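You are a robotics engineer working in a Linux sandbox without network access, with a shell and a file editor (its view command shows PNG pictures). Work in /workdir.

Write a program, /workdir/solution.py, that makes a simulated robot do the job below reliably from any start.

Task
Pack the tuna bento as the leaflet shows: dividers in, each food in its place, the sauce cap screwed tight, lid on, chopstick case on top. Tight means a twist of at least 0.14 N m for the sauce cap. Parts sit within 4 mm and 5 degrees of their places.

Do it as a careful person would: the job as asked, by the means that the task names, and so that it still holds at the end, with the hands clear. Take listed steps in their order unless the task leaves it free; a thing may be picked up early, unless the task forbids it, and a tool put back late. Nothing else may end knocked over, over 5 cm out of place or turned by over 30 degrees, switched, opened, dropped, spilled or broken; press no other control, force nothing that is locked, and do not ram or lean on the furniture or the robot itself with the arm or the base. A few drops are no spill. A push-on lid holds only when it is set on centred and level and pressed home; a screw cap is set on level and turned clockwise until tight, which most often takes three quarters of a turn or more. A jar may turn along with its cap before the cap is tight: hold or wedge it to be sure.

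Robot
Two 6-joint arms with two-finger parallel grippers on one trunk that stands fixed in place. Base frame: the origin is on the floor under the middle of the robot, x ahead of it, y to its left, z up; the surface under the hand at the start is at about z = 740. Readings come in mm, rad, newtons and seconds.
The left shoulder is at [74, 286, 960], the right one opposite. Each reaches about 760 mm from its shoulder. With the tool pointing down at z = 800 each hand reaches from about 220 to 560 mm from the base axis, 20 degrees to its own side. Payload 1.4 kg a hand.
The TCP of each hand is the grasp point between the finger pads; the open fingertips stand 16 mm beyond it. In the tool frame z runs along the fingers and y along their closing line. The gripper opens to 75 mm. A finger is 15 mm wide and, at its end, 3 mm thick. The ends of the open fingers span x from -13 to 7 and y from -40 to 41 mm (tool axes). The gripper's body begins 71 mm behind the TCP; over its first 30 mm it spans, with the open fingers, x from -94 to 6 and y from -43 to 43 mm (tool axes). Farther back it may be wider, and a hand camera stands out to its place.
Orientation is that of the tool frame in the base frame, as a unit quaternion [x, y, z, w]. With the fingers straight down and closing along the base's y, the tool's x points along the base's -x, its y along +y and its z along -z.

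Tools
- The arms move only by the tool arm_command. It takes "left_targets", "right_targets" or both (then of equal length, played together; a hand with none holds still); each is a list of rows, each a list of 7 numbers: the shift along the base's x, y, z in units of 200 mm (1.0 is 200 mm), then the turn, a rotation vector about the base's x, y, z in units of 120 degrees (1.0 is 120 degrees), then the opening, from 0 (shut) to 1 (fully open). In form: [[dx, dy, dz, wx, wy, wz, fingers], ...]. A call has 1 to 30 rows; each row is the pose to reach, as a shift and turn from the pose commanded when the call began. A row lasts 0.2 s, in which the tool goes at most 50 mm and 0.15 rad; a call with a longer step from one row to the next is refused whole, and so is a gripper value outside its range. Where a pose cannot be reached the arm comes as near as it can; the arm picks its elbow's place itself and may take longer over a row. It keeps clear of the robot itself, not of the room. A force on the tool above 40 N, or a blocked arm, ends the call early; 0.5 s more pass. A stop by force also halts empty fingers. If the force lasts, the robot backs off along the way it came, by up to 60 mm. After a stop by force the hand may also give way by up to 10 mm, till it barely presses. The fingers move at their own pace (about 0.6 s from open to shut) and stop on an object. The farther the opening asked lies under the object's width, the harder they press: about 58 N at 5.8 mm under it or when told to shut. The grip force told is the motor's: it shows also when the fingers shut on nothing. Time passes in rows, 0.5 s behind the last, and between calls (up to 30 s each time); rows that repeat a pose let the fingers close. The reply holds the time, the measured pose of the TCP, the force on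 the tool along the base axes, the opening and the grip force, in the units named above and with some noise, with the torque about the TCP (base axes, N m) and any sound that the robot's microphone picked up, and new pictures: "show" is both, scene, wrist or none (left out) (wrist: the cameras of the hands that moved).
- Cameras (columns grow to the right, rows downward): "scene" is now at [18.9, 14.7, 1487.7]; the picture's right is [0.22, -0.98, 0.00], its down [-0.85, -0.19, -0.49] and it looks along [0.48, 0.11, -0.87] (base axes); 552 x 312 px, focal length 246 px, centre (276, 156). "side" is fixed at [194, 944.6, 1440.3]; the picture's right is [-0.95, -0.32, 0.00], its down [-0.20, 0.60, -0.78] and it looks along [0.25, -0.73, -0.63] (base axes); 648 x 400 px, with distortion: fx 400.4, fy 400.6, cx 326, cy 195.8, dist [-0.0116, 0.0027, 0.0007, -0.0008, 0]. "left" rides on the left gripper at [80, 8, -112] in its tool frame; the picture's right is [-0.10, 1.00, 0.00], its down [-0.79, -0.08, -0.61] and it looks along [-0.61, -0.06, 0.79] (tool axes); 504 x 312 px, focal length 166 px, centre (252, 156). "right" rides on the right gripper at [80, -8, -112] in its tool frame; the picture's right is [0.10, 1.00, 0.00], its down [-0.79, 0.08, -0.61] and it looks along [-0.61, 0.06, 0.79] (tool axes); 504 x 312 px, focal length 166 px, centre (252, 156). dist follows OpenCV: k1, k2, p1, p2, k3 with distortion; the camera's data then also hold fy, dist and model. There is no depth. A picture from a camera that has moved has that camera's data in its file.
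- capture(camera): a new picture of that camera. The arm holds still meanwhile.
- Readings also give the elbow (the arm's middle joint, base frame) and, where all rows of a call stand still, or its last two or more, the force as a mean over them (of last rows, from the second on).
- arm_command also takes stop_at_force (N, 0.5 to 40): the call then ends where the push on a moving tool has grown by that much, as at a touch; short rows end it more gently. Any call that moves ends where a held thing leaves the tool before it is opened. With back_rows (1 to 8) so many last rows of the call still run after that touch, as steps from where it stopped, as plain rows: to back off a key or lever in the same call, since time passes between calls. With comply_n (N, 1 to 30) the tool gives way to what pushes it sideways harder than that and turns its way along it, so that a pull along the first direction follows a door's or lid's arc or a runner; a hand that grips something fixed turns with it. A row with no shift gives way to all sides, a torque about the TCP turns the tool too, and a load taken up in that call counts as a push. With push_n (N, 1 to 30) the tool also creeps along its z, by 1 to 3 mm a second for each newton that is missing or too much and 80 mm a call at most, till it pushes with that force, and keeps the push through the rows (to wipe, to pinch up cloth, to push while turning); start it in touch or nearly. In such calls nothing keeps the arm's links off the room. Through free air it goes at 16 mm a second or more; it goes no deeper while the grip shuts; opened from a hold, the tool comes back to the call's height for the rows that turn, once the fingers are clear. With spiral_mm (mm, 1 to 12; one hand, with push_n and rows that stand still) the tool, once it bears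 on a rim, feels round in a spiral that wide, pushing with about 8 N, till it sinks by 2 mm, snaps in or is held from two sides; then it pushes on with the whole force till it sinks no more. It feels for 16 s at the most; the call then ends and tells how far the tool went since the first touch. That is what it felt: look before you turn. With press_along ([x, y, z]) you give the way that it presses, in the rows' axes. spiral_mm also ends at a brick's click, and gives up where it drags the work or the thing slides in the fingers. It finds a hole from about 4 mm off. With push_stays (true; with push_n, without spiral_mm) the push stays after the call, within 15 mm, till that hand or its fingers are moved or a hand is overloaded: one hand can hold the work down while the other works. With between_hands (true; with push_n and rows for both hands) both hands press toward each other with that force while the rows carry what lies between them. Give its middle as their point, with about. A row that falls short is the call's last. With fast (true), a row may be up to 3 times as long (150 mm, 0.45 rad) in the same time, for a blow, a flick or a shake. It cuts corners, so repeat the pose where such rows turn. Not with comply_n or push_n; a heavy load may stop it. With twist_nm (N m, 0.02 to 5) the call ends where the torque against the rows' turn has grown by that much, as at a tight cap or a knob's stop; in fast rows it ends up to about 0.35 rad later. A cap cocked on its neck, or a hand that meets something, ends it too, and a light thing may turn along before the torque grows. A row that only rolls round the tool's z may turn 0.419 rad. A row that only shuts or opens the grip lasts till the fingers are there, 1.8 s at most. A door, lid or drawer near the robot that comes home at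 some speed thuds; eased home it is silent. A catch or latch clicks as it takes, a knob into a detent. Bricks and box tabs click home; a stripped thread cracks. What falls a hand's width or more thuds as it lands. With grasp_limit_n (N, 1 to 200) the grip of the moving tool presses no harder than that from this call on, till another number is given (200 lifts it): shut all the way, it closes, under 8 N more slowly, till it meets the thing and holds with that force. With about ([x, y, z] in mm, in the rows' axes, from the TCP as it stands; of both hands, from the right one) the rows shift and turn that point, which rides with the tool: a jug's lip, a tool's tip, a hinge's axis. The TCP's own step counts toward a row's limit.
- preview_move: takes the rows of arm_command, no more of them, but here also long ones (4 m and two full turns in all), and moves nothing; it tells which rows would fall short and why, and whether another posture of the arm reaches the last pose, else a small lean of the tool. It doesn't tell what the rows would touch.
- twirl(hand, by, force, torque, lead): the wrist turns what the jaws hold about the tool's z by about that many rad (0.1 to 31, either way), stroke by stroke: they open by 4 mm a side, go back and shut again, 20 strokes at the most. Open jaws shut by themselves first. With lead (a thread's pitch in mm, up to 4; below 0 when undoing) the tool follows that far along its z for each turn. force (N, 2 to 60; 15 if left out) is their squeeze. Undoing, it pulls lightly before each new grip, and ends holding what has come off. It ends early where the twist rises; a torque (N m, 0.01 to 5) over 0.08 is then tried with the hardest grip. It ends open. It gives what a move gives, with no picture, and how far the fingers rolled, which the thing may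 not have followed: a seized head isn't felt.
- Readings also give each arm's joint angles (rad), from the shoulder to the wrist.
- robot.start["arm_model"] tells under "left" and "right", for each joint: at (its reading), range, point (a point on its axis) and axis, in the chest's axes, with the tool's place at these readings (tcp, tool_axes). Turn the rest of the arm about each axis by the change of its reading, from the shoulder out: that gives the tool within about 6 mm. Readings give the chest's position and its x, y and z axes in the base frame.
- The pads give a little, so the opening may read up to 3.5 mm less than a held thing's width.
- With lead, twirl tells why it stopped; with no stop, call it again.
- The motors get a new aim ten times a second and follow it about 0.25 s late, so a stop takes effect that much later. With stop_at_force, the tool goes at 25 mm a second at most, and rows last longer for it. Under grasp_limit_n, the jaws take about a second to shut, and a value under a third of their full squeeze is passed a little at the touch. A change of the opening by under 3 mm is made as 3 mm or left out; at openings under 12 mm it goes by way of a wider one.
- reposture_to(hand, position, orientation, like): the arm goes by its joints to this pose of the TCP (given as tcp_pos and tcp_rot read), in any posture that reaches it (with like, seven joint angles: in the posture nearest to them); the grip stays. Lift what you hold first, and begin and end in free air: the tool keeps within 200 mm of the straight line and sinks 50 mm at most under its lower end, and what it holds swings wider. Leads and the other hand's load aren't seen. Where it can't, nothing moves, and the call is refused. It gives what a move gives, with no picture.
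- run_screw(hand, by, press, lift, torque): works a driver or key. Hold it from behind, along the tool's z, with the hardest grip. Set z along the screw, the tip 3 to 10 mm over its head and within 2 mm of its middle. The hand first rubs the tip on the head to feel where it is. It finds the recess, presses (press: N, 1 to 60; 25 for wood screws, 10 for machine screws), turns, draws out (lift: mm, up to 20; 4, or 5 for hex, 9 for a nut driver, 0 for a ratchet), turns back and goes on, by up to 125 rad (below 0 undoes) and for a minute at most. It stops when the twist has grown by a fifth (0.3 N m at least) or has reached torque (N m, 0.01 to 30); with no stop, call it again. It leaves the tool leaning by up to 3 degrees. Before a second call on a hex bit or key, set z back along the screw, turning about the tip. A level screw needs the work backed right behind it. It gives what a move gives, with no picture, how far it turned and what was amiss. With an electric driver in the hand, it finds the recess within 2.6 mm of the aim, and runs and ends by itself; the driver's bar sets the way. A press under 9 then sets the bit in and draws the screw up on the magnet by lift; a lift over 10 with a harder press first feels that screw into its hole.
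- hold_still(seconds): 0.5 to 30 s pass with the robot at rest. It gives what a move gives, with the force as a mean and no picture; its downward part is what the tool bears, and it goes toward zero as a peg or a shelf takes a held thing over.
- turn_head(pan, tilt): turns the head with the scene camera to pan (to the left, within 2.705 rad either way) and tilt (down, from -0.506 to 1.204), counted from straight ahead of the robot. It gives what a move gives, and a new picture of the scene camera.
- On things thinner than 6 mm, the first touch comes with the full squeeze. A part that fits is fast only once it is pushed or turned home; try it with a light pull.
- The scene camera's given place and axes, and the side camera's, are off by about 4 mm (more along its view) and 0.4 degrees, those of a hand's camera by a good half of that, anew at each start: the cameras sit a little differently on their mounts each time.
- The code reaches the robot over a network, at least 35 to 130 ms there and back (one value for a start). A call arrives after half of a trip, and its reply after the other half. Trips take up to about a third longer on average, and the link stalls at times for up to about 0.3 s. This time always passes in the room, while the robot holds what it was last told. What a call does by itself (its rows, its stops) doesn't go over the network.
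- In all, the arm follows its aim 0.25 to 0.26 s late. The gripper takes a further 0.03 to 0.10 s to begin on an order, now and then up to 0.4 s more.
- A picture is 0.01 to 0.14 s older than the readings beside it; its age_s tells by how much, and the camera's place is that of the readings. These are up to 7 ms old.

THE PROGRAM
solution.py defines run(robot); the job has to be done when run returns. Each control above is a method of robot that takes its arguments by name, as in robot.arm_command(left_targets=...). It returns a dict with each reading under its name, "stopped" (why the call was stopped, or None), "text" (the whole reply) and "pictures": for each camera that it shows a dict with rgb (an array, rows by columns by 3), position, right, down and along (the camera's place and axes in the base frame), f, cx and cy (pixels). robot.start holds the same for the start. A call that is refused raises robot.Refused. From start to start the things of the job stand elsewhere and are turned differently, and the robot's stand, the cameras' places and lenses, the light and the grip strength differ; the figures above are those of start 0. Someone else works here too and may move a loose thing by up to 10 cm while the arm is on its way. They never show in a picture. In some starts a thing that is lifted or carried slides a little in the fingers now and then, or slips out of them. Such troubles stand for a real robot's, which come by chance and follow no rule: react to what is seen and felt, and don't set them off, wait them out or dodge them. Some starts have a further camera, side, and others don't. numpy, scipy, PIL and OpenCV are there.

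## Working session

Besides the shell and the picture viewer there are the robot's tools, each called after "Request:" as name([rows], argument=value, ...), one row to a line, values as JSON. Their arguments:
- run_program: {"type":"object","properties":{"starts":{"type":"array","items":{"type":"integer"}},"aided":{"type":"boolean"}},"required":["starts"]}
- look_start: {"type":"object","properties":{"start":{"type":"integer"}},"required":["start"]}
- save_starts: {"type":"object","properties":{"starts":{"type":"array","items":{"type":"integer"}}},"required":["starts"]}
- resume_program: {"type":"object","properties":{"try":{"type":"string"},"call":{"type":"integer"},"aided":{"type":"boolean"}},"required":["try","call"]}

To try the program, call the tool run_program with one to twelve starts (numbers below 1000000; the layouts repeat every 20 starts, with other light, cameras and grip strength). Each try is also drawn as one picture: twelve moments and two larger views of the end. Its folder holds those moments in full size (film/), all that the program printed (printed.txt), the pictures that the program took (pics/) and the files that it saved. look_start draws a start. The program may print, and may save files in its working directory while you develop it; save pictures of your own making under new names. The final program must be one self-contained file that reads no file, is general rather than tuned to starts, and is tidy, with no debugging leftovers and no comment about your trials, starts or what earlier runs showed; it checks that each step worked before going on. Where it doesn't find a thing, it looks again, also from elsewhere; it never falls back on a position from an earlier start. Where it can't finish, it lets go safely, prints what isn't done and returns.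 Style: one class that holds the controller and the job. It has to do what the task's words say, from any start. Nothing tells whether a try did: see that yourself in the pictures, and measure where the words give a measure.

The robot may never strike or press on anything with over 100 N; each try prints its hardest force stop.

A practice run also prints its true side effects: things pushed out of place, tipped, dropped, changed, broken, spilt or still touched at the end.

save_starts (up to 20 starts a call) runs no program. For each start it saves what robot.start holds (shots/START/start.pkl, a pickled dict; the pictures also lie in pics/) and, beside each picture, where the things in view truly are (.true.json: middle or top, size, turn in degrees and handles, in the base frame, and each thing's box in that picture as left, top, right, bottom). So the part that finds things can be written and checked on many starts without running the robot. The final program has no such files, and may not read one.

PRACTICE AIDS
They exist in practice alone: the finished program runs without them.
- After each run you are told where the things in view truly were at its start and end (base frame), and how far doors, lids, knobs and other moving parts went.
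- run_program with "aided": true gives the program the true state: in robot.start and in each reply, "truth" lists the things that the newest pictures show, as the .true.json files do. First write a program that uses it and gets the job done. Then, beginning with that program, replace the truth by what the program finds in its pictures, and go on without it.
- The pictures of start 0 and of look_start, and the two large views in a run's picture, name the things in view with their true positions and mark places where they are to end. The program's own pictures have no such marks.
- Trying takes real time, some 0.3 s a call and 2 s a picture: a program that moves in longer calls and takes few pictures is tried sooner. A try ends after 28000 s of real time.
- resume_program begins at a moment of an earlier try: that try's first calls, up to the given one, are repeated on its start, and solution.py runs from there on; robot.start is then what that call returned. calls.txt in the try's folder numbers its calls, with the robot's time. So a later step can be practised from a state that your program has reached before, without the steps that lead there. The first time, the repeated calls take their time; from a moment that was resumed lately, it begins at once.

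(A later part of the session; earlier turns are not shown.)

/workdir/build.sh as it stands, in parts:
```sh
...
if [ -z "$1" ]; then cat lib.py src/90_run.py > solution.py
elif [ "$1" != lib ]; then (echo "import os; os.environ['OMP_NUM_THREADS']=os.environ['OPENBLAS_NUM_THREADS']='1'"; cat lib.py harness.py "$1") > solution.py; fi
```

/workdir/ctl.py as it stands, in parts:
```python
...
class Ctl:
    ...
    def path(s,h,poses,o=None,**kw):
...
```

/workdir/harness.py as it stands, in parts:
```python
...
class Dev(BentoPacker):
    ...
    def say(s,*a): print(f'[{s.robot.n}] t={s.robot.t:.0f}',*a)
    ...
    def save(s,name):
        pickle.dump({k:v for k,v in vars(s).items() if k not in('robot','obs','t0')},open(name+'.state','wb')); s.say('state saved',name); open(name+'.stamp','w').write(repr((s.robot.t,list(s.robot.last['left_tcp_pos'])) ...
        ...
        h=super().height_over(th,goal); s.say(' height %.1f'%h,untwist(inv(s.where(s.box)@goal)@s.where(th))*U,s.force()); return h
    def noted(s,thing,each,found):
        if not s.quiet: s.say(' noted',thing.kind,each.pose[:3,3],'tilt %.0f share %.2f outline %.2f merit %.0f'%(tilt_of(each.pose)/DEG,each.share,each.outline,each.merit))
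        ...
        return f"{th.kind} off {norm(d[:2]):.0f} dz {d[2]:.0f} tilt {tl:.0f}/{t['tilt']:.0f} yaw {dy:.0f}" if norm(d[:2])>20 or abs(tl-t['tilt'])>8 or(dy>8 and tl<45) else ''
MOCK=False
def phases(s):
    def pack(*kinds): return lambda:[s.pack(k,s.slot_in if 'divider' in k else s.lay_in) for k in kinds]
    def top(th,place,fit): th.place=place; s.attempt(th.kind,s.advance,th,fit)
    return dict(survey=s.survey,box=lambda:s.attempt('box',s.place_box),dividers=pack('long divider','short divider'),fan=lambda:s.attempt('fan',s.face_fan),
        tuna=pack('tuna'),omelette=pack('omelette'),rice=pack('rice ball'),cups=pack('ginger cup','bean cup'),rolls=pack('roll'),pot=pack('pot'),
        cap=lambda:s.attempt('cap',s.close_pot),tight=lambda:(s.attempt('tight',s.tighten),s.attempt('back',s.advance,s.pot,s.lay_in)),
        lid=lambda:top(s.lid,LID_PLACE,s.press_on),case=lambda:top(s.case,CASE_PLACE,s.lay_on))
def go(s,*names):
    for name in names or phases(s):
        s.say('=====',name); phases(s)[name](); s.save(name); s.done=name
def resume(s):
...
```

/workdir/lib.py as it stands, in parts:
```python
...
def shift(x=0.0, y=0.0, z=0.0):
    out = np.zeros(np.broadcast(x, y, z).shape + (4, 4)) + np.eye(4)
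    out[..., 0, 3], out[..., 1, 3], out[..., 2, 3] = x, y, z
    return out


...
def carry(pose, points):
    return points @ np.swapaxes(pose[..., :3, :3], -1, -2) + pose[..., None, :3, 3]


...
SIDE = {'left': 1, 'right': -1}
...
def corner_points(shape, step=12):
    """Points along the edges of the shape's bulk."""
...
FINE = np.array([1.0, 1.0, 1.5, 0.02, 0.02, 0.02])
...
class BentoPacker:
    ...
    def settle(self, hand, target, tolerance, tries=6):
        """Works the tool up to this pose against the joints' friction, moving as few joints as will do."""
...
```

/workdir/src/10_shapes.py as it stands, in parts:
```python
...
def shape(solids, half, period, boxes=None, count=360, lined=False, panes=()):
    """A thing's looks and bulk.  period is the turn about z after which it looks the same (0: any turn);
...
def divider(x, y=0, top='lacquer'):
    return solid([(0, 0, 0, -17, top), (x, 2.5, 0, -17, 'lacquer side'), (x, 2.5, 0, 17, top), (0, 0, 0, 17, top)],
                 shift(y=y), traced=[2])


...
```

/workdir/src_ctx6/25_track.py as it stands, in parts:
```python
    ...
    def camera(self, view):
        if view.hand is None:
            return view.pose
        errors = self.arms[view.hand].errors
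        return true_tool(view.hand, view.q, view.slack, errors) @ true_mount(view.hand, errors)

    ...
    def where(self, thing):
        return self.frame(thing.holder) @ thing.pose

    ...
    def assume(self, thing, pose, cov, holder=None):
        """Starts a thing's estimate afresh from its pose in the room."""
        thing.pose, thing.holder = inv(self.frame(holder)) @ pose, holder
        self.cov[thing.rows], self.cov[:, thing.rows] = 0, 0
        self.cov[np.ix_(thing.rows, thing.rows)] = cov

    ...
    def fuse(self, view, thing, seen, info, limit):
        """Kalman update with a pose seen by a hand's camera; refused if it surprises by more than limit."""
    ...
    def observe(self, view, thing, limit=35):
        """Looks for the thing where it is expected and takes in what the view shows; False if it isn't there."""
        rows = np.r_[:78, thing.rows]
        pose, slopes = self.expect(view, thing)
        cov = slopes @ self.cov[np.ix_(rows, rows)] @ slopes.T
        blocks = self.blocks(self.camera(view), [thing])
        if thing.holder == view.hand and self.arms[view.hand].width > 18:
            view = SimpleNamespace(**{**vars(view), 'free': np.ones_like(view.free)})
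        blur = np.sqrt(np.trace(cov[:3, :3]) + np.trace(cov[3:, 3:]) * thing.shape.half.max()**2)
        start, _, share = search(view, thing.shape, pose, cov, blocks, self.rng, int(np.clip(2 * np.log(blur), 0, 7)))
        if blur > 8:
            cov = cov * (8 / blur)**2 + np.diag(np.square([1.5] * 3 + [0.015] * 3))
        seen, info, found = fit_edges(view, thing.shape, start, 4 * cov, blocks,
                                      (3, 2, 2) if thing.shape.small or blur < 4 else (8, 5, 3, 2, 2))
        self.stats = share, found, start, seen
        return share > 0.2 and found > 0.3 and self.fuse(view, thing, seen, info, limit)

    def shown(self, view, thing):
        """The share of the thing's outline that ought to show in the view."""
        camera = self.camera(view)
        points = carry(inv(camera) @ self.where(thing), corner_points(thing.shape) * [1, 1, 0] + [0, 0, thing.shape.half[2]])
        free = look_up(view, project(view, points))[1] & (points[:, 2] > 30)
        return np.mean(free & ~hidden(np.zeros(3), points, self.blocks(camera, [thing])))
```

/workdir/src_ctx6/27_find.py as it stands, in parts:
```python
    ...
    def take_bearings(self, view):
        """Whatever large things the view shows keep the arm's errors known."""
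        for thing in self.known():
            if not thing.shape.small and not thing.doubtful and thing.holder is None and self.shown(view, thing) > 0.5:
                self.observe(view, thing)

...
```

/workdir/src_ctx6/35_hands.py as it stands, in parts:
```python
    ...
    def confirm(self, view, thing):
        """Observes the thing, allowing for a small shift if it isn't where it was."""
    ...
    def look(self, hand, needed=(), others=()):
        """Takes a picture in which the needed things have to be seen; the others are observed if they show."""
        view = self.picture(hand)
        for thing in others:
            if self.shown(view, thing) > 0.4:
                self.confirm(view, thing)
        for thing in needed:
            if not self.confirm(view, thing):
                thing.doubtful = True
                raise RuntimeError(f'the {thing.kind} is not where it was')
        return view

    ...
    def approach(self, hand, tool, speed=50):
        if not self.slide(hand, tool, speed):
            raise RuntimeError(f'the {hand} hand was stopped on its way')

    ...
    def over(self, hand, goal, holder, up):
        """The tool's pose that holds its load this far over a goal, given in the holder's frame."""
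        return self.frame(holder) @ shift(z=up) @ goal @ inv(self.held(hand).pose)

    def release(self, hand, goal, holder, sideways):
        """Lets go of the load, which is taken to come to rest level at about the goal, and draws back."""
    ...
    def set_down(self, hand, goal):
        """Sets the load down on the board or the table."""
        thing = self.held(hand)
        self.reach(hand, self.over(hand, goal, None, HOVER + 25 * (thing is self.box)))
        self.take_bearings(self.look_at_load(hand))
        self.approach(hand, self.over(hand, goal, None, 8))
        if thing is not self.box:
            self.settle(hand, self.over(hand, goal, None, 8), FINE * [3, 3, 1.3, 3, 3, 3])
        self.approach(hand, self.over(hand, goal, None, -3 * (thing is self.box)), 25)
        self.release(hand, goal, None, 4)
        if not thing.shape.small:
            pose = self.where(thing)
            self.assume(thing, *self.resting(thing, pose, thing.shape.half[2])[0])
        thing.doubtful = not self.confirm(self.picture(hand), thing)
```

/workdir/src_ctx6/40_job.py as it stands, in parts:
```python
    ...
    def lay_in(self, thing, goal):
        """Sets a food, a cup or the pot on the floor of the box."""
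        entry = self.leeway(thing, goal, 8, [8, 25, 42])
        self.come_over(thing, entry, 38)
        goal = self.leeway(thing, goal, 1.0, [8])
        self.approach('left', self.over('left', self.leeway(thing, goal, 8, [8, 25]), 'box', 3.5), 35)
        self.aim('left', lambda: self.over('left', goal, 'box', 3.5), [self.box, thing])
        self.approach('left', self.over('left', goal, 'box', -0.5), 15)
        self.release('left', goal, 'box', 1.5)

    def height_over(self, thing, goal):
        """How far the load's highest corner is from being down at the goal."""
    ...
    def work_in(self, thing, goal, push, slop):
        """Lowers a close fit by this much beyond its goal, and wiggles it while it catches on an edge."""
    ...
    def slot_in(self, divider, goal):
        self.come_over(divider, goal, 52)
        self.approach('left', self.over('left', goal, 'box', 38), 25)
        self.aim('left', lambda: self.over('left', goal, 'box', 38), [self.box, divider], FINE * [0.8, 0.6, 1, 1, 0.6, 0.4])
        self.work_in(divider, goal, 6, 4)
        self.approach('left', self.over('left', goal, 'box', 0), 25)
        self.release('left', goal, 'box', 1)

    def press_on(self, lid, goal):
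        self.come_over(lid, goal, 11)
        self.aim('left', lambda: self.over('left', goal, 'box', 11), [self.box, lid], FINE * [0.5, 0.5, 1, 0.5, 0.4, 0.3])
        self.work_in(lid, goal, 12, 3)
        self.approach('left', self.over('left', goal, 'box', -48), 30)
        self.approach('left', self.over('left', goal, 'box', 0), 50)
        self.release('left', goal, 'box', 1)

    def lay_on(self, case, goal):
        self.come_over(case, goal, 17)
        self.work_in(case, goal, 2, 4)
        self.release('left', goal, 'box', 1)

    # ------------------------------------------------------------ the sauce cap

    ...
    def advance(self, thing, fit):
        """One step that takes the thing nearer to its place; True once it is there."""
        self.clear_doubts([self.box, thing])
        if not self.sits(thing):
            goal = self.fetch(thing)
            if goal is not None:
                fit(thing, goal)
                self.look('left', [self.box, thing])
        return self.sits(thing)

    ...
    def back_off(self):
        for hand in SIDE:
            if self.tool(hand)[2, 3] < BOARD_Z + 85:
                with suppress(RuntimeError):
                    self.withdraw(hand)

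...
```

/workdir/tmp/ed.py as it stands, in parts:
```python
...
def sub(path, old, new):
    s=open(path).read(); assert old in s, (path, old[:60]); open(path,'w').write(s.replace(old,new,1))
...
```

View /workdir/tmp/a.png

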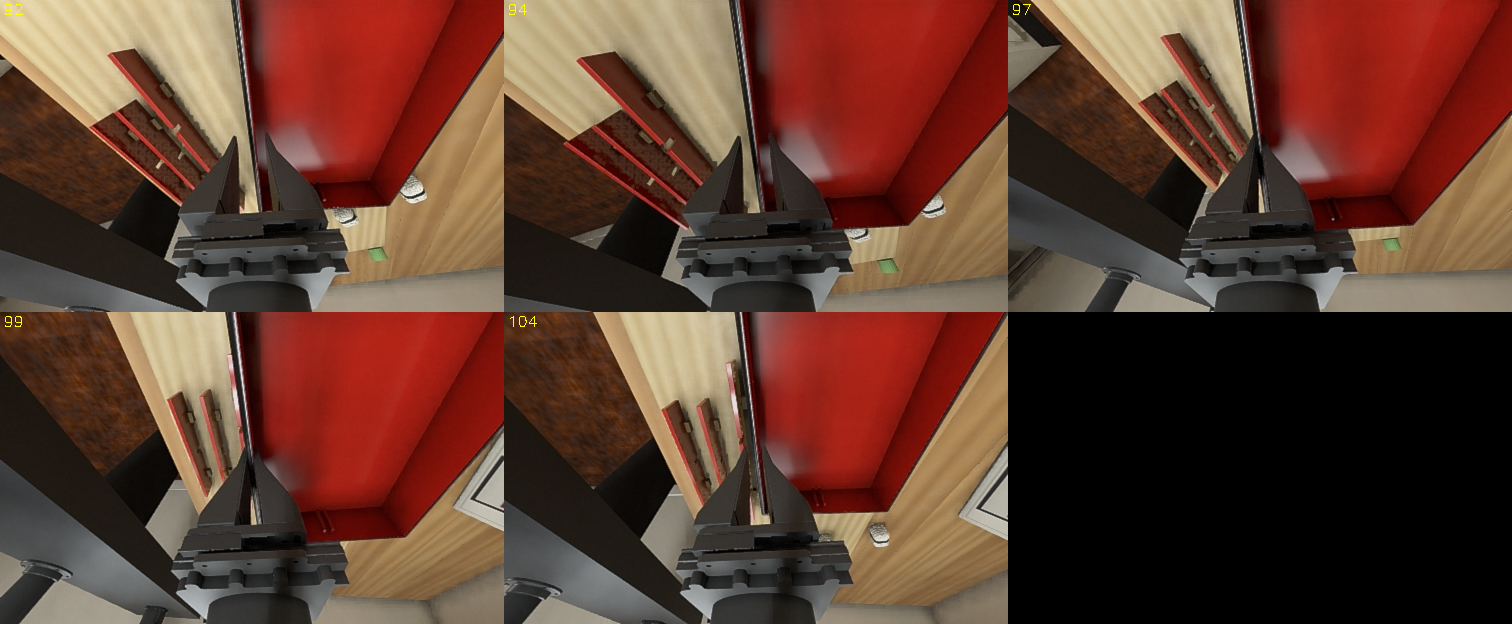

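```bash
cd /workdir; python - <<'E'
import sys; sys.path.insert(0,'tmp')
from ed import *
sub('src/25_track.py',"""        return share > 0.2 and found > 0.3 and self.fuse(view, thing, seen, info, limit)""",
"""        there = share > 0.2 and found > (0.15 if thing.holder in SIDE else 0.3) or found > 0.55 and not thing.shape.small
        return there and self.fuse(view, thing, seen, info, limit)""")
sub('src/27_find.py',"""            if not thing.shape.small and not thing.doubtful and thing.holder is None and self.shown(view, thing) > 0.5:
                self.observe(view, thing)""","""            near = norm((self.where(thing) - self.camera(view))[:3, 3]) < (650 if thing is self.box else 330)
            if near and not (thing.shape.small or thing.doubtful or thing.holder) and self.shown(view, thing) > 0.5:
                self.observe(view, thing)""")
sub('src/35_hands.py',"""            if self.shown(view, thing) > 0.4:
                self.confirm(view, thing)""","""            if thing.holder == hand or self.shown(view, thing) > 0.4:
                self.confirm(view, thing)""")
sub('src/35_hands.py',"""        self.approach(hand, self.over(hand, goal, None, 8))
        if thing is not self.box:
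            self.settle(hand, self.over(hand, goal, None, 8), FINE * [3, 3, 1.3, 3, 3, 3])
        self.approach(hand, self.over(hand, goal, None, -3 * (thing is self.box)), 25)
""","""        if thing is self.box:
            goal = shift(*0.7 * (goal - self.where(thing))[:2, 3]) @ goal
        self.approach(hand, self.over(hand, goal, None, 8))
        if thing is not self.box:
            self.settle(hand, self.over(hand, goal, None, 8), FINE * [3, 3, 1.3, 3, 3, 3])
        self.approach(hand, self.over(hand, goal, None, -3 * (thing is self.box)), 25)
""")
sub('src/40_job.py',"""        self.approach('left', self.over('left', goal, 'box', -0.5), 15)
        self.release('left', goal, 'box', 1.5)
""","""        self.approach('left', self.over('left', goal, 'box', -0.5), 15)
        self.release('left', goal, 'box', 1.5)
        self.look('left', [self.box, thing])
""")
sub('src/40_job.py',"""        self.approach('left', self.over('left', goal, 'box', 0), 25)
        self.release('left', goal, 'box', 1)

    def press_on""","""        self.approach('left', self.over('left', goal, 'box', 0), 25)
        self.look('left', [self.box])
        ends = carry(inv(self.where(self.box) @ goal) @ self.where(divider), corner_points(divider.shape))
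        if abs(ends[:, 1]).max() > 6.5:
            raise RuntimeError(f'the {divider.kind} stands beside its slot')
        self.release('left', goal, 'box', 1)
        self.assume(divider, self.where(self.box) @ goal, np.diag(FINE**2) / 4, 'box')

    def press_on""")
sub('src/40_job.py',"""        self.approach('left', self.over('left', goal, 'box', 0), 50)
        self.release('left', goal, 'box', 1)
""","""        self.approach('left', self.over('left', goal, 'box', 0), 50)
        self.release('left', goal, 'box', 1)
        self.look('left', [self.box, lid])
""")
sub('src/40_job.py',"""        self.work_in(case, goal, 2, 4)
        self.release('left', goal, 'box', 1)
""","""        self.work_in(case, goal, 2, 4)
        self.release('left', goal, 'box', 1)
        self.look('left', [self.box, case])
""")
sub('src/40_job.py',"""                fit(thing, goal)
                self.look('left', [self.box, thing])
""","""                fit(thing, goal)
""")
sub('harness.py',"""    def noted(s,thing""","""    def back_off(s):
        s.setbacks=getattr(s,'setbacks',0)+1; s.say('setback',s.setbacks)
        if s.setbacks>LIMIT: raise KeyError('too many setbacks')
        super().back_off()
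    def table_views(s,count):
        s.sweeps=getattr(s,'sweeps',0)+1; s.say('table views')
        if s.sweeps>LIMIT+1: raise KeyError('too many sweeps')
        return super().table_views(count)
    def look_for(s,th,p,r,c):
        s.say(' look for',th.kind,p,r); return super().look_for(th,p,r,c)
    def noted(s,thing""")
sub('harness.py',"MOCK=False","MOCK=False; LIMIT=2")
sub('harness.py',"s.say('=====',name); phases(s)[name](); s.save(name)","s.say('=====',name); s.setbacks=s.sweeps=0; phases(s)[name](); s.save(name)")
E
cat mock.py | head -60; ./build.sh exp/j1.py; timeout 500 python mock.py 4 | tail -5
```

```text
"""kinematic mock: python mock.py START...  (runs solution.py with vision stubbed)"""
import os,sys,pickle,json,time; os.environ['OMP_NUM_THREADS']=os.environ['OPENBLAS_NUM_THREADS']='1'
sys.path.insert(0,'/workdir'); os.makedirs('/workdir/tmp/mock',exist_ok=True); os.chdir('/workdir/tmp/mock')
import solution as S; from solution import *
class Mock:
    class Refused(Exception): pass
    def __init__(s,n):
        s.start=pickle.load(open(f'/workdir/shots/{n}/start.pkl','rb')); s.t=0; s.n=n
        s.start['truth']=pickle.load(open('/workdir/tmp/truths.pkl','rb'))[n]
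        p=S.BentoPacker(SimpleNamespace(start=s.start)); s.cmd={h:a.q.copy() for h,a in p.arms.items()}; s.q={h:q.copy() for h,q in s.cmd.items()}; s.w={h:75. for h in SIDE}; s.want=0
    def reply(s):
        r=dict(t=s.t,stopped=None,pictures={})
        for h,q in s.q.items():
            k=SIDE[h]; r[h+'_joint angles']=[-k*q[0],q[1],0,q[2],q[3],k*q[4]+np.pi/2,k*q[5]]; r[h+'_tcp_pos']=forward(h,q)[:3,3]; r[h+'_width']=s.w[h]; r[h+'_ft_force']=[0,0,0]; r[h+'_torque']=[0,0,0]
        return r
    def reposture_to(s,hand,position,orientation):
        T=shift(*position); T[:3,:3]=Rotation.from_quat(orientation).as_matrix(); s.cmd[hand]=inverse(hand,T); s.t+=.8; return s.reply()
    def arm_command(s,**kw):
        for h in SIDE:
            rows=np.array(kw.get(h+'_targets',[]))
            if len(rows):
                T0=forward(h,s.cmd[h]); prev=T0; s.t+=.2*len(rows)+.6
                for r in rows:
                    T=twist(np.r_[0,0,0,r[3:6]*120*DEG])@T0; T[:3,3]=T0[:3,3]+r[:3]*200; d=untwist(inv(prev)@T); prev=T
                    assert norm(d[:3])<=50 and norm(d[3:])<=.15,d
                    q=s.cmd[h]=inverse(h,T); lag=friction_lag(h,q); s.q[h]=np.clip(s.q[h],q-lag,q+lag)
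                    assert joint_margin(q)>-.03,('out of reach',h,q)
                s.w[h]=r[6]*75 or s.want
        return s.reply()
    def capture(s,camera): s.t+=.3; return dict(pictures={camera:None})
    def turn_head(s,**k): return s.reply()
    def twirl(s,**k): return s.reply()
    def hold_still(s,**k): return s.reply()
S.MOCK=True
S.Dev.view_of=lambda s,c,p:SimpleNamespace(hand=c,q=s.arms[c].q,slack=s.arms[c].slack,n=0)
S.Dev.observe=lambda s,v,t,*a,**k:True
S.Dev.shown=lambda s,v,t:0
def look_for(s,thing,*a): thing.doubtful=False; return True
S.Dev.look_for=look_for
_f=S.Dev.face_fan
S.Dev.face_fan=lambda s:True
_g=S.Dev.grasp
def grasp(s,hand,thing,grip): s.robot._r.want=grip.width; return _g(s,hand,thing,grip)
S.Dev.grasp=grasp
def survey(s):
    n=s.robot._r.n; arms=s.arms; s.load(f'/workdir/runs/{"023" if n<10 else "024"}_start{n}/survey.state'); s.arms=arms
    for a in arms.values(): a.margin=15
    for h in SIDE: s.arms[h].errors[:]=0
    T=s.robot.start['truth']; off=s.dividers[0].pose[:3,3]-[t for t in T if t['name']=='long divider'][0]['centre']; off[2]=0
    for th in s.things[1:3]+s.things[6:]:
        if th.pose is None: th.pose=shift(430,-300,767.8)@turn(1,np.pi/2)
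        th.pose=shift(*-off)@th.pose; th.tumbled=False
    keep={id(t):t.pose for t in s.things}; s.from_truth(); s.set_room(s.dividers[0].pose@turn(2,np.pi/2))
    s.pot.pose=shift(*s.pot.pose[:2,3],767.8 if n in(11,18) else 764.5)@turn(1,np.pi/2*(n in(11,18)))
    for th in s.things[6:17]:
        t=min(s.truth(th.kind),key=lambda t:norm(t['centre']-th.pose[:3,3])); b=s.beyond_board(th.pose[:3,3]); out=unit(s.beyond_board(th.pose[:3,3]+np.eye(3))-b)
        if t['tilt']==90 and th.kind=='rice ball': continue
        if t['tilt']==90 and th.kind=='tuna': th.pose=th.pose@turn(1,np.pi/2)
        elif t['tilt']: th.pose[:3,:3]=Rotation.from_rotvec(t['tilt']*DEG*np.cross([0,0,1],out)).as_matrix()@th.pose[:3,:3]
    for h in SIDE: s.park(h)
                         ^^^^^^^^^^^^^^^^^^^^^^^^^^^^^^^^^^^
KeyError: 'too many setbacks'

[606] t=1061 done cap KeyError: 'too many setbacks' real 26 cpu 26
   sim 1061 s, cpu 26 s
```

Request:
run_program(starts=[4,7,12,0,1,2], aided=true)

```text
start 4: the program ran to its end; ended at 405 s after 200 calls; force stops 0; side effects: bento long is still touched; picture: runs/026_start4/film.png
truly, at the start (base frame, mm): bento box middle [470.0, 20.0, 777.0], turned -90.0 degrees; long divider middle [343.0, 20.0, 767.0], turned -90.0 degrees; bento lid middle [344.0, 408.0, 761.0], turned 9.0 degrees; short divider middle [305.0, 20.0, 767.0], turned -90.0 degrees; short divider middle [267.0, 20.0, 767.0], turned -90.0 degrees; rice ball middle [601.0, -179.0, 754.0], turned 128.0 degrees; omelette slice middle [410.0, -382.0, 761.0], turned -42.0 degrees; cucumber roll middle [224.0, -105.0, 757.0], turned -155.0 degrees; rice ball middle [589.0, -266.0, 760.0], turned 82.0 degrees; omelette slice middle [541.0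, -374.0, 761.0], turned 114.0 degrees; cucumber roll middle [271.0, -264.0, 762.0], turned 25.0 degrees; seared tuna slice middle [292.0, -363.0, 758.0], turned 40.0 degrees; seared tuna slice middle [430.0, -265.0, 758.0], turned -90.0 degrees; seared tuna slice middle [514.0, -289.0, 758.0], turned 47.0 degrees; bean cup middle [258.0, -167.0, 763.0], turned 153.0 degrees; ginger cup middle [340.0, -152.0, 763.0], turned 27.0 degrees
truly, at the end (base frame, mm): bento box middle [445.0, 278.0, 809.0], turned -89.0 degrees; long divider middle [451.0, 279.0, 833.0], turned -94.0 degrees; bento lid middle [367.0, 608.0, 751.0], turned 150.0 degrees; short divider middle [305.0, 20.0, 767.0], turned -90.0 degrees; short divider middle [267.0, 20.0, 767.0], turned -90.0 degrees; rice ball middle [601.0, -179.0, 754.0], turned 128.0 degrees; omelette slice middle [410.0, -382.0, 761.0], turned -42.0 degrees; cucumber roll middle [224.0, -104.0, 757.0], turned -156.0 degrees; rice ball middle [589.0, -266.0, 760.0], turned 82.0 degrees; omelette slice middle [541.0, -374.0, 761.0], turned 114.0 degrees; cucumber roll middle [271.0, -264.0, 762.0], turned 25.0 degrees; seared tuna slice middle [292.0, -363.0, 758.0], turned 40.0 degrees; seared tuna slice middle [430.0, -265.0, 758.0], turned -90.0 degrees; seared tuna slice middle [514.0, -289.0, 758.0], turned 47.0 degrees; bean cup middle [258.0, -167.0, 763.0], turned 153.0 degrees; ginger cup middle [340.0, -152.0, 763.0], turned 27.0 degrees
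[200] t=405 done box KeyError: 'too many setbacks' real 343 cpu 32

start 7: the program ran to its end; ended at 456 s after 264 calls; force stops 0; side effects: bento long is still touched; picture: runs/026_start7/film.png
truly, at the start (base frame, mm): bento box middle [541.0, 205.0, 777.0], turned 71.0 degrees; long divider middle [386.0, 221.0, 767.0], turned -89.0 degrees; bento lid middle [442.0, 655.0, 761.0], turned -97.0 degrees; short divider middle [348.0, 221.0, 767.0], turned -89.0 degrees; short divider middle [310.0, 220.0, 767.0], turned -89.0 degrees; rice ball middle [538.0, -6.0, 764.0], turned 19.0 degrees; omelette slice middle [490.0, -179.0, 761.0], turned -167.0 degrees; cucumber roll middle [328.0, -101.0, 762.0], turned 112.0 degrees; rice ball middle [644.0, 12.0, 755.0], turned -162.0 degrees; omelette slice middle [440.0, -184.0, 761.0], turned 24.0 degrees; cucumber roll middle [294.0, -26.0, 762.0], turned 102.0 degrees; seared tuna slice middle [401.0, -62.0, 758.0], turned -88.0 degrees; seared tuna slice middle [469.0, -58.0, 758.0], turned -69.0 degrees; seared tuna slice middle [478.0, -122.0, 758.0], turned -89.0 degrees; bean cup middle [596.0, -231.0, 758.0], turned -122.0 degrees; ginger cup middle [373.0, -214.0, 763.0], turned 157.0 degrees
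truly, at the end (base frame, mm): bento box middle [495.0, 272.0, 777.0], turned 91.0 degrees; long divider middle [535.0, 268.0, 799.0], turned -66.0 degrees; bento lid middle [442.0, 655.0, 761.0], turned -97.0 degrees; short divider middle [348.0, 221.0, 767.0], turned -89.0 degrees; short divider middle [310.0, 220.0, 767.0], turned -89.0 degrees; rice ball middle [538.0, -6.0, 764.0], turned 19.0 degrees; omelette slice middle [491.0, -179.0, 761.0], turned -167.0 degrees; cucumber roll middle [328.0, -101.0, 762.0], turned 112.0 degrees; rice ball middle [644.0, 12.0, 755.0], turned -162.0 degrees; omelette slice middle [441.0, -184.0, 761.0], turned 24.0 degrees; cucumber roll middle [294.0, -26.0, 762.0], turned 102.0 degrees; seared tuna slice middle [401.0, -62.0, 758.0], turned -88.0 degrees; seared tuna slice middle [469.0, -58.0, 758.0], turned -69.0 degrees; seared tuna slice middle [478.0, -122.0, 758.0], turned -89.0 degrees; bean cup middle [596.0, -231.0, 758.0], turned -122.0 degrees; ginger cup middle [373.0, -214.0, 763.0], turned 157.0 degrees
[264] t=455 done box KeyError: 'too many setbacks' real 468 cpu 31

start 12: the program ran to its end; ended at 531 s after 286 calls; force stops 0; side effects: bento long is still touched; picture: runs/026_start12/film.png
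truly, at the start (base frame, mm): bento box middle [570.0, 120.0, 777.0], turned -90.0 degrees; long divider middle [443.0, 120.0, 767.0], turned -90.0 degrees; bento lid middle [555.0, 468.0, 761.0], turned 12.0 degrees; short divider middle [405.0, 120.0, 767.0], turned -90.0 degrees; short divider middle [367.0, 120.0, 767.0], turned -90.0 degrees; rice ball middle [685.0, -145.0, 760.0], turned -133.0 degrees; omelette slice middle [597.0, -209.0, 761.0], turned 122.0 degrees; cucumber roll middle [325.0, 71.0, 757.0], turned 162.0 degrees; rice ball middle [686.0, -312.0, 754.0], turned -4.0 degrees; omelette slice middle [653.0, -246.0, 761.0], turned -180.0 degrees; cucumber roll middle [450.0, -139.0, 762.0], turned -90.0 degrees; seared tuna slice middle [356.0, -44.0, 758.0], turned -120.0 degrees; seared tuna slice middle [500.0, -194.0, 758.0], turned 51.0 degrees; seared tuna slice middle [507.0, -300.0, 758.0], turned 5.0 degrees; bean cup middle [452.0, -302.0, 763.0], turned -126.0 degrees; ginger cup middle [520.0, -86.0, 763.0], turned -64.0 degrees
truly, at the end (base frame, mm): bento box middle [478.0, 410.0, 777.0], turned -79.0 degrees; long divider middle [511.0, 406.0, 800.0], turned -67.0 degrees; bento lid middle [412.0, 681.0, 751.0], turned 0.0 degrees; short divider middle [405.0, 120.0, 767.0], turned -90.0 degrees; short divider middle [367.0, 120.0, 767.0], turned -90.0 degrees; rice ball middle [686.0, -145.0, 760.0], turned -134.0 degrees; omelette slice middle [597.0, -209.0, 761.0], turned 122.0 degrees; cucumber roll middle [325.0, 71.0, 757.0], turned 164.0 degrees; rice ball middle [686.0, -312.0, 754.0], turned -4.0 degrees; omelette slice middle [653.0, -246.0, 761.0], turned -180.0 degrees; cucumber roll middle [450.0, -139.0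, 762.0], turned -90.0 degrees; seared tuna slice middle [356.0, -44.0, 758.0], turned -120.0 degrees; seared tuna slice middle [500.0, -194.0, 758.0], turned 51.0 degrees; seared tuna slice middle [507.0, -300.0, 758.0], turned 5.0 degrees; bean cup middle [452.0, -302.0, 763.0], turned -126.0 degrees; ginger cup middle [520.0, -86.0, 763.0], turned -64.0 degrees
[286] t=531 done box KeyError: 'too many setbacks' real 510 cpu 44

start 0: the program ran to its end; ended at 476 s after 273 calls; force stops 0; side effects: bento long is still touched; picture: runs/026_start0/film.png
truly, at the start (base frame, mm): bento box middle [547.0, 22.0, 775.0], turned -180.0 degrees; long divider middle [393.0, 70.0, 767.0], turned -90.0 degrees; bento lid middle [427.0, 489.0, 761.0], turned -2.0 degrees; short divider middle [355.0, 70.0, 767.0], turned -90.0 degrees; short divider middle [317.0, 70.0, 767.0], turned -90.0 degrees; rice ball middle [645.0, -111.0, 754.0], turned 19.0 degrees; omelette slice middle [560.0, -255.0, 761.0], turned -90.0 degrees; cucumber roll middle [280.0, -327.0, 758.0], turned -169.0 degrees; rice ball middle [650.0, -187.0, 755.0], turned 32.0 degrees; omelette slice middle [502.0, -339.0, 761.0], turned 98.0 degrees; cucumber roll middle [364.0, -145.0, 762.0], turned 75.0 degrees; seared tuna slice middle [410.0, -252.0, 758.0], turned -47.0 degrees; seared tuna slice middle [480.0, -215.0, 758.0], turned -90.0 degrees; seared tuna slice middle [560.0, -315.0, 758.0], turned -20.0 degrees; bean cup middle [575.0, -388.0, 757.0], turned -12.0 degrees; ginger cup middle [327.0, -72.0, 763.0], turned -1.0 degrees
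truly, at the end (base frame, mm): bento box middle [502.0, 300.0, 777.0], turned -90.0 degrees; long divider middle [495.0, 305.0, 799.0], turned 88.0 degrees; bento lid middle [360.0, 614.0, 751.0], turned 0.0 degrees; short divider middle [355.0, 70.0, 767.0], turned -90.0 degrees; short divider middle [317.0, 70.0, 767.0], turned -90.0 degrees; rice ball middle [645.0, -111.0, 754.0], turned 19.0 degrees; omelette slice middle [560.0, -255.0, 761.0], turned -90.0 degrees; cucumber roll middle [279.0, -327.0, 758.0], turned -168.0 degrees; rice ball middle [650.0, -187.0, 755.0], turned 32.0 degrees; omelette slice middle [502.0, -339.0, 761.0], turned 98.0 degrees; cucumber roll middle [364.0, -145.0, 762.0], turned 75.0 degrees; seared tuna slice middle [410.0, -252.0, 758.0], turned -47.0 degrees; seared tuna slice middle [480.0, -215.0, 758.0], turned -90.0 degrees; seared tuna slice middle [560.0, -315.0, 758.0], turned -20.0 degrees; bean cup middle [575.0, -388.0, 757.0], turned -12.0 degrees; ginger cup middle [327.0, -72.0, 763.0], turned -1.0 degrees
[273] t=476 done box KeyError: 'too many setbacks' real 433 cpu 38

start 1: the program ran to its end; ended at 443 s after 254 calls; force stops 0; side effects: bento long is still touched; picture: runs/026_start1/film.png
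truly, at the start (base frame, mm): bento box middle [482.0, 255.0, 777.0], turned 80.0 degrees; long divider middle [343.0, 170.0, 767.0], turned -90.0 degrees; bento lid middle [364.0, 567.0, 761.0], turned -178.0 degrees; short divider middle [305.0, 170.0, 767.0], turned -90.0 degrees; short divider middle [267.0, 170.0, 767.0], turned -90.0 degrees; rice ball middle [608.0, -26.0, 754.0], turned 62.0 degrees; omelette slice middle [510.0, -155.0, 761.0], turned -90.0 degrees; cucumber roll middle [329.0, -116.0, 762.0], turned -41.0 degrees; rice ball middle [589.0, -168.0, 754.0], turned 172.0 degrees; omelette slice middle [396.0, -182.0, 761.0], turned -70.0 degrees; cucumber roll middle [460.0, -284.0, 757.0], turned 36.0 degrees; seared tuna slice middle [306.0, -287.0, 753.0], turned 54.0 degrees; seared tuna slice middle [430.0, -115.0, 758.0], turned -90.0 degrees; seared tuna slice middle [456.0, -175.0, 758.0], turned -3.0 degrees; bean cup middle [322.0, -199.0, 763.0], turned -81.0 degrees; ginger cup middle [280.0, -23.0, 763.0], turned -59.0 degrees
truly, at the end (base frame, mm): bento box middle [462.0, 291.0, 777.0], turned 91.0 degrees; long divider middle [460.0, 284.0, 800.0], turned -86.0 degrees; bento lid middle [364.0, 567.0, 761.0], turned -178.0 degrees; short divider middle [305.0, 170.0, 767.0], turned -90.0 degrees; short divider middle [267.0, 170.0, 767.0], turned -90.0 degrees; rice ball middle [608.0, -26.0, 754.0], turned 62.0 degrees; omelette slice middle [510.0, -155.0, 761.0], turned -90.0 degrees; cucumber roll middle [329.0, -116.0, 762.0], turned -41.0 degrees; rice ball middle [589.0, -168.0, 754.0], turned 172.0 degrees; omelette slice middle [396.0, -182.0, 761.0], turned -70.0 degrees; cucumber roll middle [460.0, -285.0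, 757.0], turned 37.0 degrees; seared tuna slice middle [306.0, -287.0, 753.0], turned 55.0 degrees; seared tuna slice middle [430.0, -115.0, 758.0], turned -90.0 degrees; seared tuna slice middle [456.0, -175.0, 758.0], turned -3.0 degrees; bean cup middle [322.0, -199.0, 763.0], turned -81.0 degrees; ginger cup middle [280.0, -23.0, 763.0], turned -59.0 degrees
[254] t=443 done box KeyError: 'too many setbacks' real 431 cpu 33

start 2: the program ran to its end; ended at 493 s after 219 calls; force stops 0; side effects: bento box is still touched; picture: runs/026_start2/film.png
truly, at the start (base frame, mm): bento box middle [511.0, 63.0, 775.0], turned 166.0 degrees; long divider middle [343.0, 20.0, 767.0], turned -90.0 degrees; bento lid middle [440.0, 440.0, 761.0], turned 128.0 degrees; short divider middle [305.0, 20.0, 767.0], turned -90.0 degrees; short divider middle [267.0, 20.0, 767.0], turned -90.0 degrees; rice ball middle [586.0, -246.0, 754.0], turned -179.0 degrees; omelette slice middle [506.0, -267.0, 761.0], turned -69.0 degrees; cucumber roll middle [288.0, -438.0, 756.0], turned 46.0 degrees; rice ball middle [502.0, -103.0, 764.0], turned -106.0 degrees; omelette slice middle [540.0, -323.0, 761.0], turned -22.0 degrees; cucumber roll middle [419.0, -438.0, 756.0], turned -163.0 degrees; seared tuna slice middle [252.0, -195.0, 758.0], turned 42.0 degrees; seared tuna slice middle [388.0, -266.0, 758.0], turned 99.0 degrees; seared tuna slice middle [415.0, -386.0, 758.0], turned 88.0 degrees; bean cup middle [275.0, -375.0, 763.0], turned -39.0 degrees; ginger cup middle [352.0, -336.0, 763.0], turned -116.0 degrees
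truly, at the end (base frame, mm): bento box middle [481.0, 93.0, 777.0], turned -170.0 degrees; long divider middle [339.0, 17.0, 767.0], turned -90.0 degrees; bento lid middle [316.0, 627.0, 751.0], turned -105.0 degrees; short divider middle [303.0, 19.0, 767.0], turned -90.0 degrees; short divider middle [265.0, 19.0, 767.0], turned -90.0 degrees; rice ball middle [586.0, -246.0, 754.0], turned -179.0 degrees; omelette slice middle [505.0, -267.0, 761.0], turned -69.0 degrees; cucumber roll middle [288.0, -438.0, 756.0], turned 46.0 degrees; rice ball middle [500.0, -103.0, 764.0], turned -105.0 degrees; omelette slice middle [539.0, -323.0, 761.0], turned -21.0 degrees; cucumber roll middle [419.0, -438.0, 756.0], turned -162.0 degrees; seared tuna slice middle [250.0, -196.0, 758.0], turned 42.0 degrees; seared tuna slice middle [387.0, -266.0, 758.0], turned 99.0 degrees; seared tuna slice middle [414.0, -386.0, 758.0], turned 89.0 degrees; bean cup middle [274.0, -376.0, 763.0], turned -39.0 degrees; ginger cup middle [351.0, -336.0, 763.0], turned -115.0 degrees
[219] t=493 done survey KeyError: 'too many setbacks' real 314 cpu 45
```

```bash
cd /workdir; for r in 4 7 12; do echo "--- $r"; sed -n '/===== dividers/,$p' runs/026_start$r/log.txt | grep -v '^  \|^Trace' | head -40; done
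```

```text
--- 4
[140] t=323 ===== dividers
[140] t=323 PICK long divider left [346.2  18.2 766.7] tilt 0 tool tilt 0 askew 0 open 25/5 cost 0.0/0.0 -> [458.5 275.2 776.7] yaw 89 tilt 0
[153] t=338  grasp miss [-0.1  1.2  0.6  0.2  0.1 -0.2] width 4.3 force 50.4
[157] t=346  see long divider left FAILED 0.77 0.41
[165] t=353  see long divider left FAILED 0.71 0.28
[190] t=379  height 35.6 [ 1.6  1.1 31.1 -0.1 -2.2 -0.5] [-2.3 -0.7 24. ]
[193] t=387  height 37.3 [ 5.4 -5.9 35.6 -1.9 -0.8  1.8] [-2.5 -0.2 22.3]
[196] t=394  height 41.3 [ 5.7 -3.9 37.4 -2.9 -1.8 -0.2] [-6.9 -1.  25. ]
[199] t=402  height 41.8 [ 5.7 -5.5 37.  -1.9 -2.3 -0.3] [-7.7 -1.1 26.2]
placing a long divider: the long divider does not go in
[199] t=402 setback 1
placing a long divider: the long divider cannot be taken to its place
[200] t=405 setback 2
placing a long divider: the long divider cannot be taken to its place
[200] t=405 setback 3
RuntimeError: the long divider cannot be taken to its place

During handling of the above exception, another exception occurred:

KeyError: 'too many setbacks'

--- 7
[103] t=244 ===== dividers
[103] t=244 PICK long divider left [379.2 216.  767.4] tilt 0 tool tilt 0 askew 0 open 19/5 cost 0.2/0.2 -> [492.9 265.2 776.7] yaw 90 tilt 0
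[110] t=253  grasp miss [-0.   1.  -0.1 -0.3 -0.1  0.1] width 4.4 force 56.2
[121] t=266  see long divider left FAILED 0.50 0.33
[128] t=273  see long divider left FAILED 0.81 0.03
[135] t=280  see long divider left FAILED 0.86 0.23
[137] t=282  see long divider left FAILED 0.69 0.34
[149] t=294  height 13.0 [ 1.  -3.3 12.6 -1.1 -0.1  0.2] [-5.6 -0.  10.7]
[152] t=301  height 13.9 [ 0.  -3.3 13.2 -0.9 -0.4 -0.5] [ 1.2 -0.3  9.2]
[155] t=309  height 15.4 [ 1.  -4.7 15.2 -1.8  0.   0.7] [ 2.8 -1.4  7.4]
[158] t=316  height 12.9 [ 1.2 -6.7 12.6 -1.7  0.1 -0.6] [ 2.8 -0.1 11.4]
placing a long divider: the long divider does not go in
[158] t=316 setback 1
[161] t=321  see long divider left FAILED 0.64 0.12
[163] t=322  see long divider left FAILED 0.72 0.20
[179] t=337  see long divider left FAILED 0.65 0.12
[186] t=345  see long divider left FAILED 0.76 0.18
[193] t=352  see long divider left FAILED 0.75 0.16
[200] t=360  see long divider left FAILED 0.64 0.15
[202] t=362  height 16.6 [ 1.9  0.1 13.8 -0.8 -1.3  0.4] [-1.2 -0.9  8.3]
[205] t=370  height 18.9 [ 2.   2.2 15.6 -0.3 -1.6 -1.3] [-2.9 -0.4  8.5]
[208] t=378  see long divider left FAILED 0.80 0.10
[208] t=378  see long divider left FAILED 0.82 0.12
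[208] t=378  height 16.6 [ 1.9 -0.4 12.9 -0.2 -1.8 -0.1] [-1.  -1.9  9.5]
[211] t=385  see long divider left FAILED 0.81 0.13
[211] t=385  see long divider left FAILED 0.85 0.12
[211] t=385  height 15.9 [ 2.  -0.4 12.  -0.2 -1.9 -0.1] [ 1.8 -2.2  9.2]
placing a long divider: the long divider does not go in
[211] t=385 setback 2
[214] t=390  see long divider left FAILED 0.76 0.16
[216] t=391  see long divider left FAILED 0.85 0.11
[216] t=391  see long divider left FAILED 0.73 0.13
[219] t=394  see long divider left FAILED 0.88 0.13
[226] t=401  see long divider left FAILED 0.85 0.17
[230] t=405  see long divider left FAILED 0.75 0.15
[230] t=405  see long divider left FAILED 0.90 0.03
[232] t=407  see long divider left FAILED 0.72 0.15
[232] t=407  see long divider left FAILED 0.75 0.04
[239] t=414  see long divider left FAILED 0.50 0.15
[239] t=414  see long divider left FAILED 0.85 0.02
--- 12
[171] t=362 ===== dividers
[171] t=362 PICK long divider left [439.8 118.8 767.2] tilt 0 tool tilt 0 askew 0 open 25/5 cost 0.0/0.0 -> [466.9 407.9 776.8] yaw 104 tilt 0
[178] t=372  grasp miss [-0.7  1.1 -1.1 -0.1 -0.3  0.1] width 4.2 force 57.4
[182] t=379  see long divider left FAILED 0.69 0.27
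[184] t=381  see long divider left FAILED 0.97 0.15
[184] t=381  see long divider left FAILED 0.91 0.17
[192] t=389  see long divider left FAILED 0.93 0.12
[192] t=389  see long divider left FAILED 0.96 0.09
[194] t=391  see long divider left FAILED 0.83 0.12
[201] t=398  see long divider left FAILED 0.82 0.07
[201] t=398  see long divider left FAILED 0.83 0.10
[208] t=406  see long divider left FAILED 0.79 0.14
[217] t=416  see long divider left FAILED 0.65 0.01
[217] t=416  see long divider left FAILED 0.63 0.04
[217] t=416  height 19.5 [-2.5 -0.7 17.8 -0.6  0.8 -0.3] [-8.8 -1.8 10.9]
[220] t=424  see long divider left FAILED 0.61 0.01
[220] t=424  see long divider left FAILED 0.81 0.07
[220] t=424  height 19.3 [-1.8 -1.7 18.  -0.6  0.6  0. ] [ 3.  -0.1 14.6]
[223] t=432  see long divider left FAILED 0.62 0.07
[223] t=432  see long divider left FAILED 0.73 0.03
[223] t=432  height 18.4 [-1.3 -2.7 17.9 -0.7  0.3  0.1] [ 3.6 -0.2 14.6]
[226] t=439  see long divider left FAILED 0.56 0.10
[226] t=439  see long divider left FAILED 0.57 0.10
[226] t=439  height 18.1 [ 1.  -4.4 17.6 -1.  -0.2  0.2] [ 2.2  1.  14.3]
placing a long divider: the long divider does not go in
[226] t=439 setback 1
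[229] t=444  see long divider left FAILED 0.65 0.03
[229] t=444  see long divider left FAILED 0.88 0.07
[231] t=446  see long divider left FAILED 0.68 0.05
[231] t=446  see long divider left FAILED 0.53 0.02
[237] t=452  see long divider left FAILED 0.75 0.03
[237] t=452  see long divider left FAILED 0.86 0.06
[239] t=453  see long divider left FAILED 0.67 0.05
[239] t=453  see long divider left FAILED 0.91 0.05
[242] t=456  see long divider left FAILED 0.64 0.07
[242] t=456  see long divider left FAILED 0.86 0.09
[244] t=458  see long divider left FAILED 0.64 0.06
[244] t=458  see long divider left FAILED 0.85 0.04
[251] t=465  see long divider left FAILED 0.70 0.03
[251] t=465  see long divider left FAILED 0.85 0.05
```

```bash
cd /workdir; echo "--- 2"; sed -n '/===== box/,$p' runs/026_start2/log.txt | grep -v '^  \|^Trace' | head -50
```

```text
--- 2
[59] t=147 ===== box
[59] t=147  look for rice ball [ 575.5 -251.1  754.6] 30
[63] t=164  look for roll [ 406.2 -443.   752. ] 30
[67] t=171  look for roll [ 279.  -444.3  751.7] 30
[71] t=180  look for pot [ 217.6 -105.4  764.7] 30
[75] t=190  see pot  FAILED 0.66 0.38
[75] t=190 PICK lid left [436.9 441.3 759.6] tilt 1 tool tilt 1 askew 0 open 53/33 cost 0.0/0.0 -> [346.5 597.5 751. ] yaw -91 tilt 0
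[83] t=211  grasp miss [-0.1  0.6  0.4 -0.3  0.   0.1] width 35.3 force 28.2
[93] t=231 PICK case left [419.6 221.8 758.9] tilt 0 tool tilt 0 askew 0 open 42/22 cost 0.2/0.3 -> [297.1 298.2 759. ] yaw -91 tilt 0
[105] t=252  grasp miss [ 1.3 -1.5  0.3  0.5  0.   0.2] width 21.3 force 22.4
[114] t=266 PICK box left [506.5  62.8 774.6] tilt 2 tool tilt 8 askew 0 open 25/5 cost 0.2/0.2 -> [462.1 295.8 777.5] yaw -91 tilt 0
[124] t=281  grasp miss [-0.5 -0.3 -1.9  0.2 -0.3 -0. ] width 4.9 force 57.7
[127] t=286.8 arm_command {'stopped': 'stopped in row 11 (left hand): the held thing left the tool; the commanded pose is now the measured one'}
box: the box slipped out of the fingers
[127] t=287 setback 1
[127] t=287  look for box [465.1  91.5 878.4] 30
[127] t=287  look for box [465.1  91.5 878.4] 140
[137] t=317  see box  FAILED 0.79 0.61
[137] t=317  look for box [477.7 110.2 776.9] 30
[141] t=328 table views
[149] t=343  see short divider  FAILED 0.07 0.90
[163] t=375  look for box [473.5 110.8 776.1] 30
box: the box is not to be found
[168] t=393 setback 2
[169] t=396 table views
[186] t=433  see short divider  FAILED 0.04 0.68
[186] t=433  see short divider  FAILED 0.13 0.85
[190] t=443  look for box [479.7 110.9 775.7] 30
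[193] t=454  see short divider  FAILED 0.84 0.28
[195] t=459 PICK box left [475.9 112.9 777.5] tilt 3 tool tilt 3 askew 0 open 25/5 cost 0.0/0.0 -> [462.1 295.8 777.5] yaw -91 tilt 0
[196] t=464.6 arm_command {'stopped': 'stopped in row 5 (left hand): the held thing left the tool; the commanded pose is now the measured one'}
[199] t=472  see box  FAILED 0.56 0.06
[199] t=472  see box  FAILED 0.60 0.60
[201] t=473  see box  FAILED 0.62 0.09
[201] t=473  see box  FAILED 0.60 0.57
[203] t=476  see box  FAILED 0.62 0.55
[219] t=493  grasp miss [-2.  -6.3  6.7  1.  -0.3  0.3] width 23.8 force 0.1
box: the fingers did not close on the box as they should
[219] t=493 setback 3
RuntimeError: the fingers did not close on the box as they should

During handling of the above exception, another exception occurred:

KeyError: 'too many setbacks'
```

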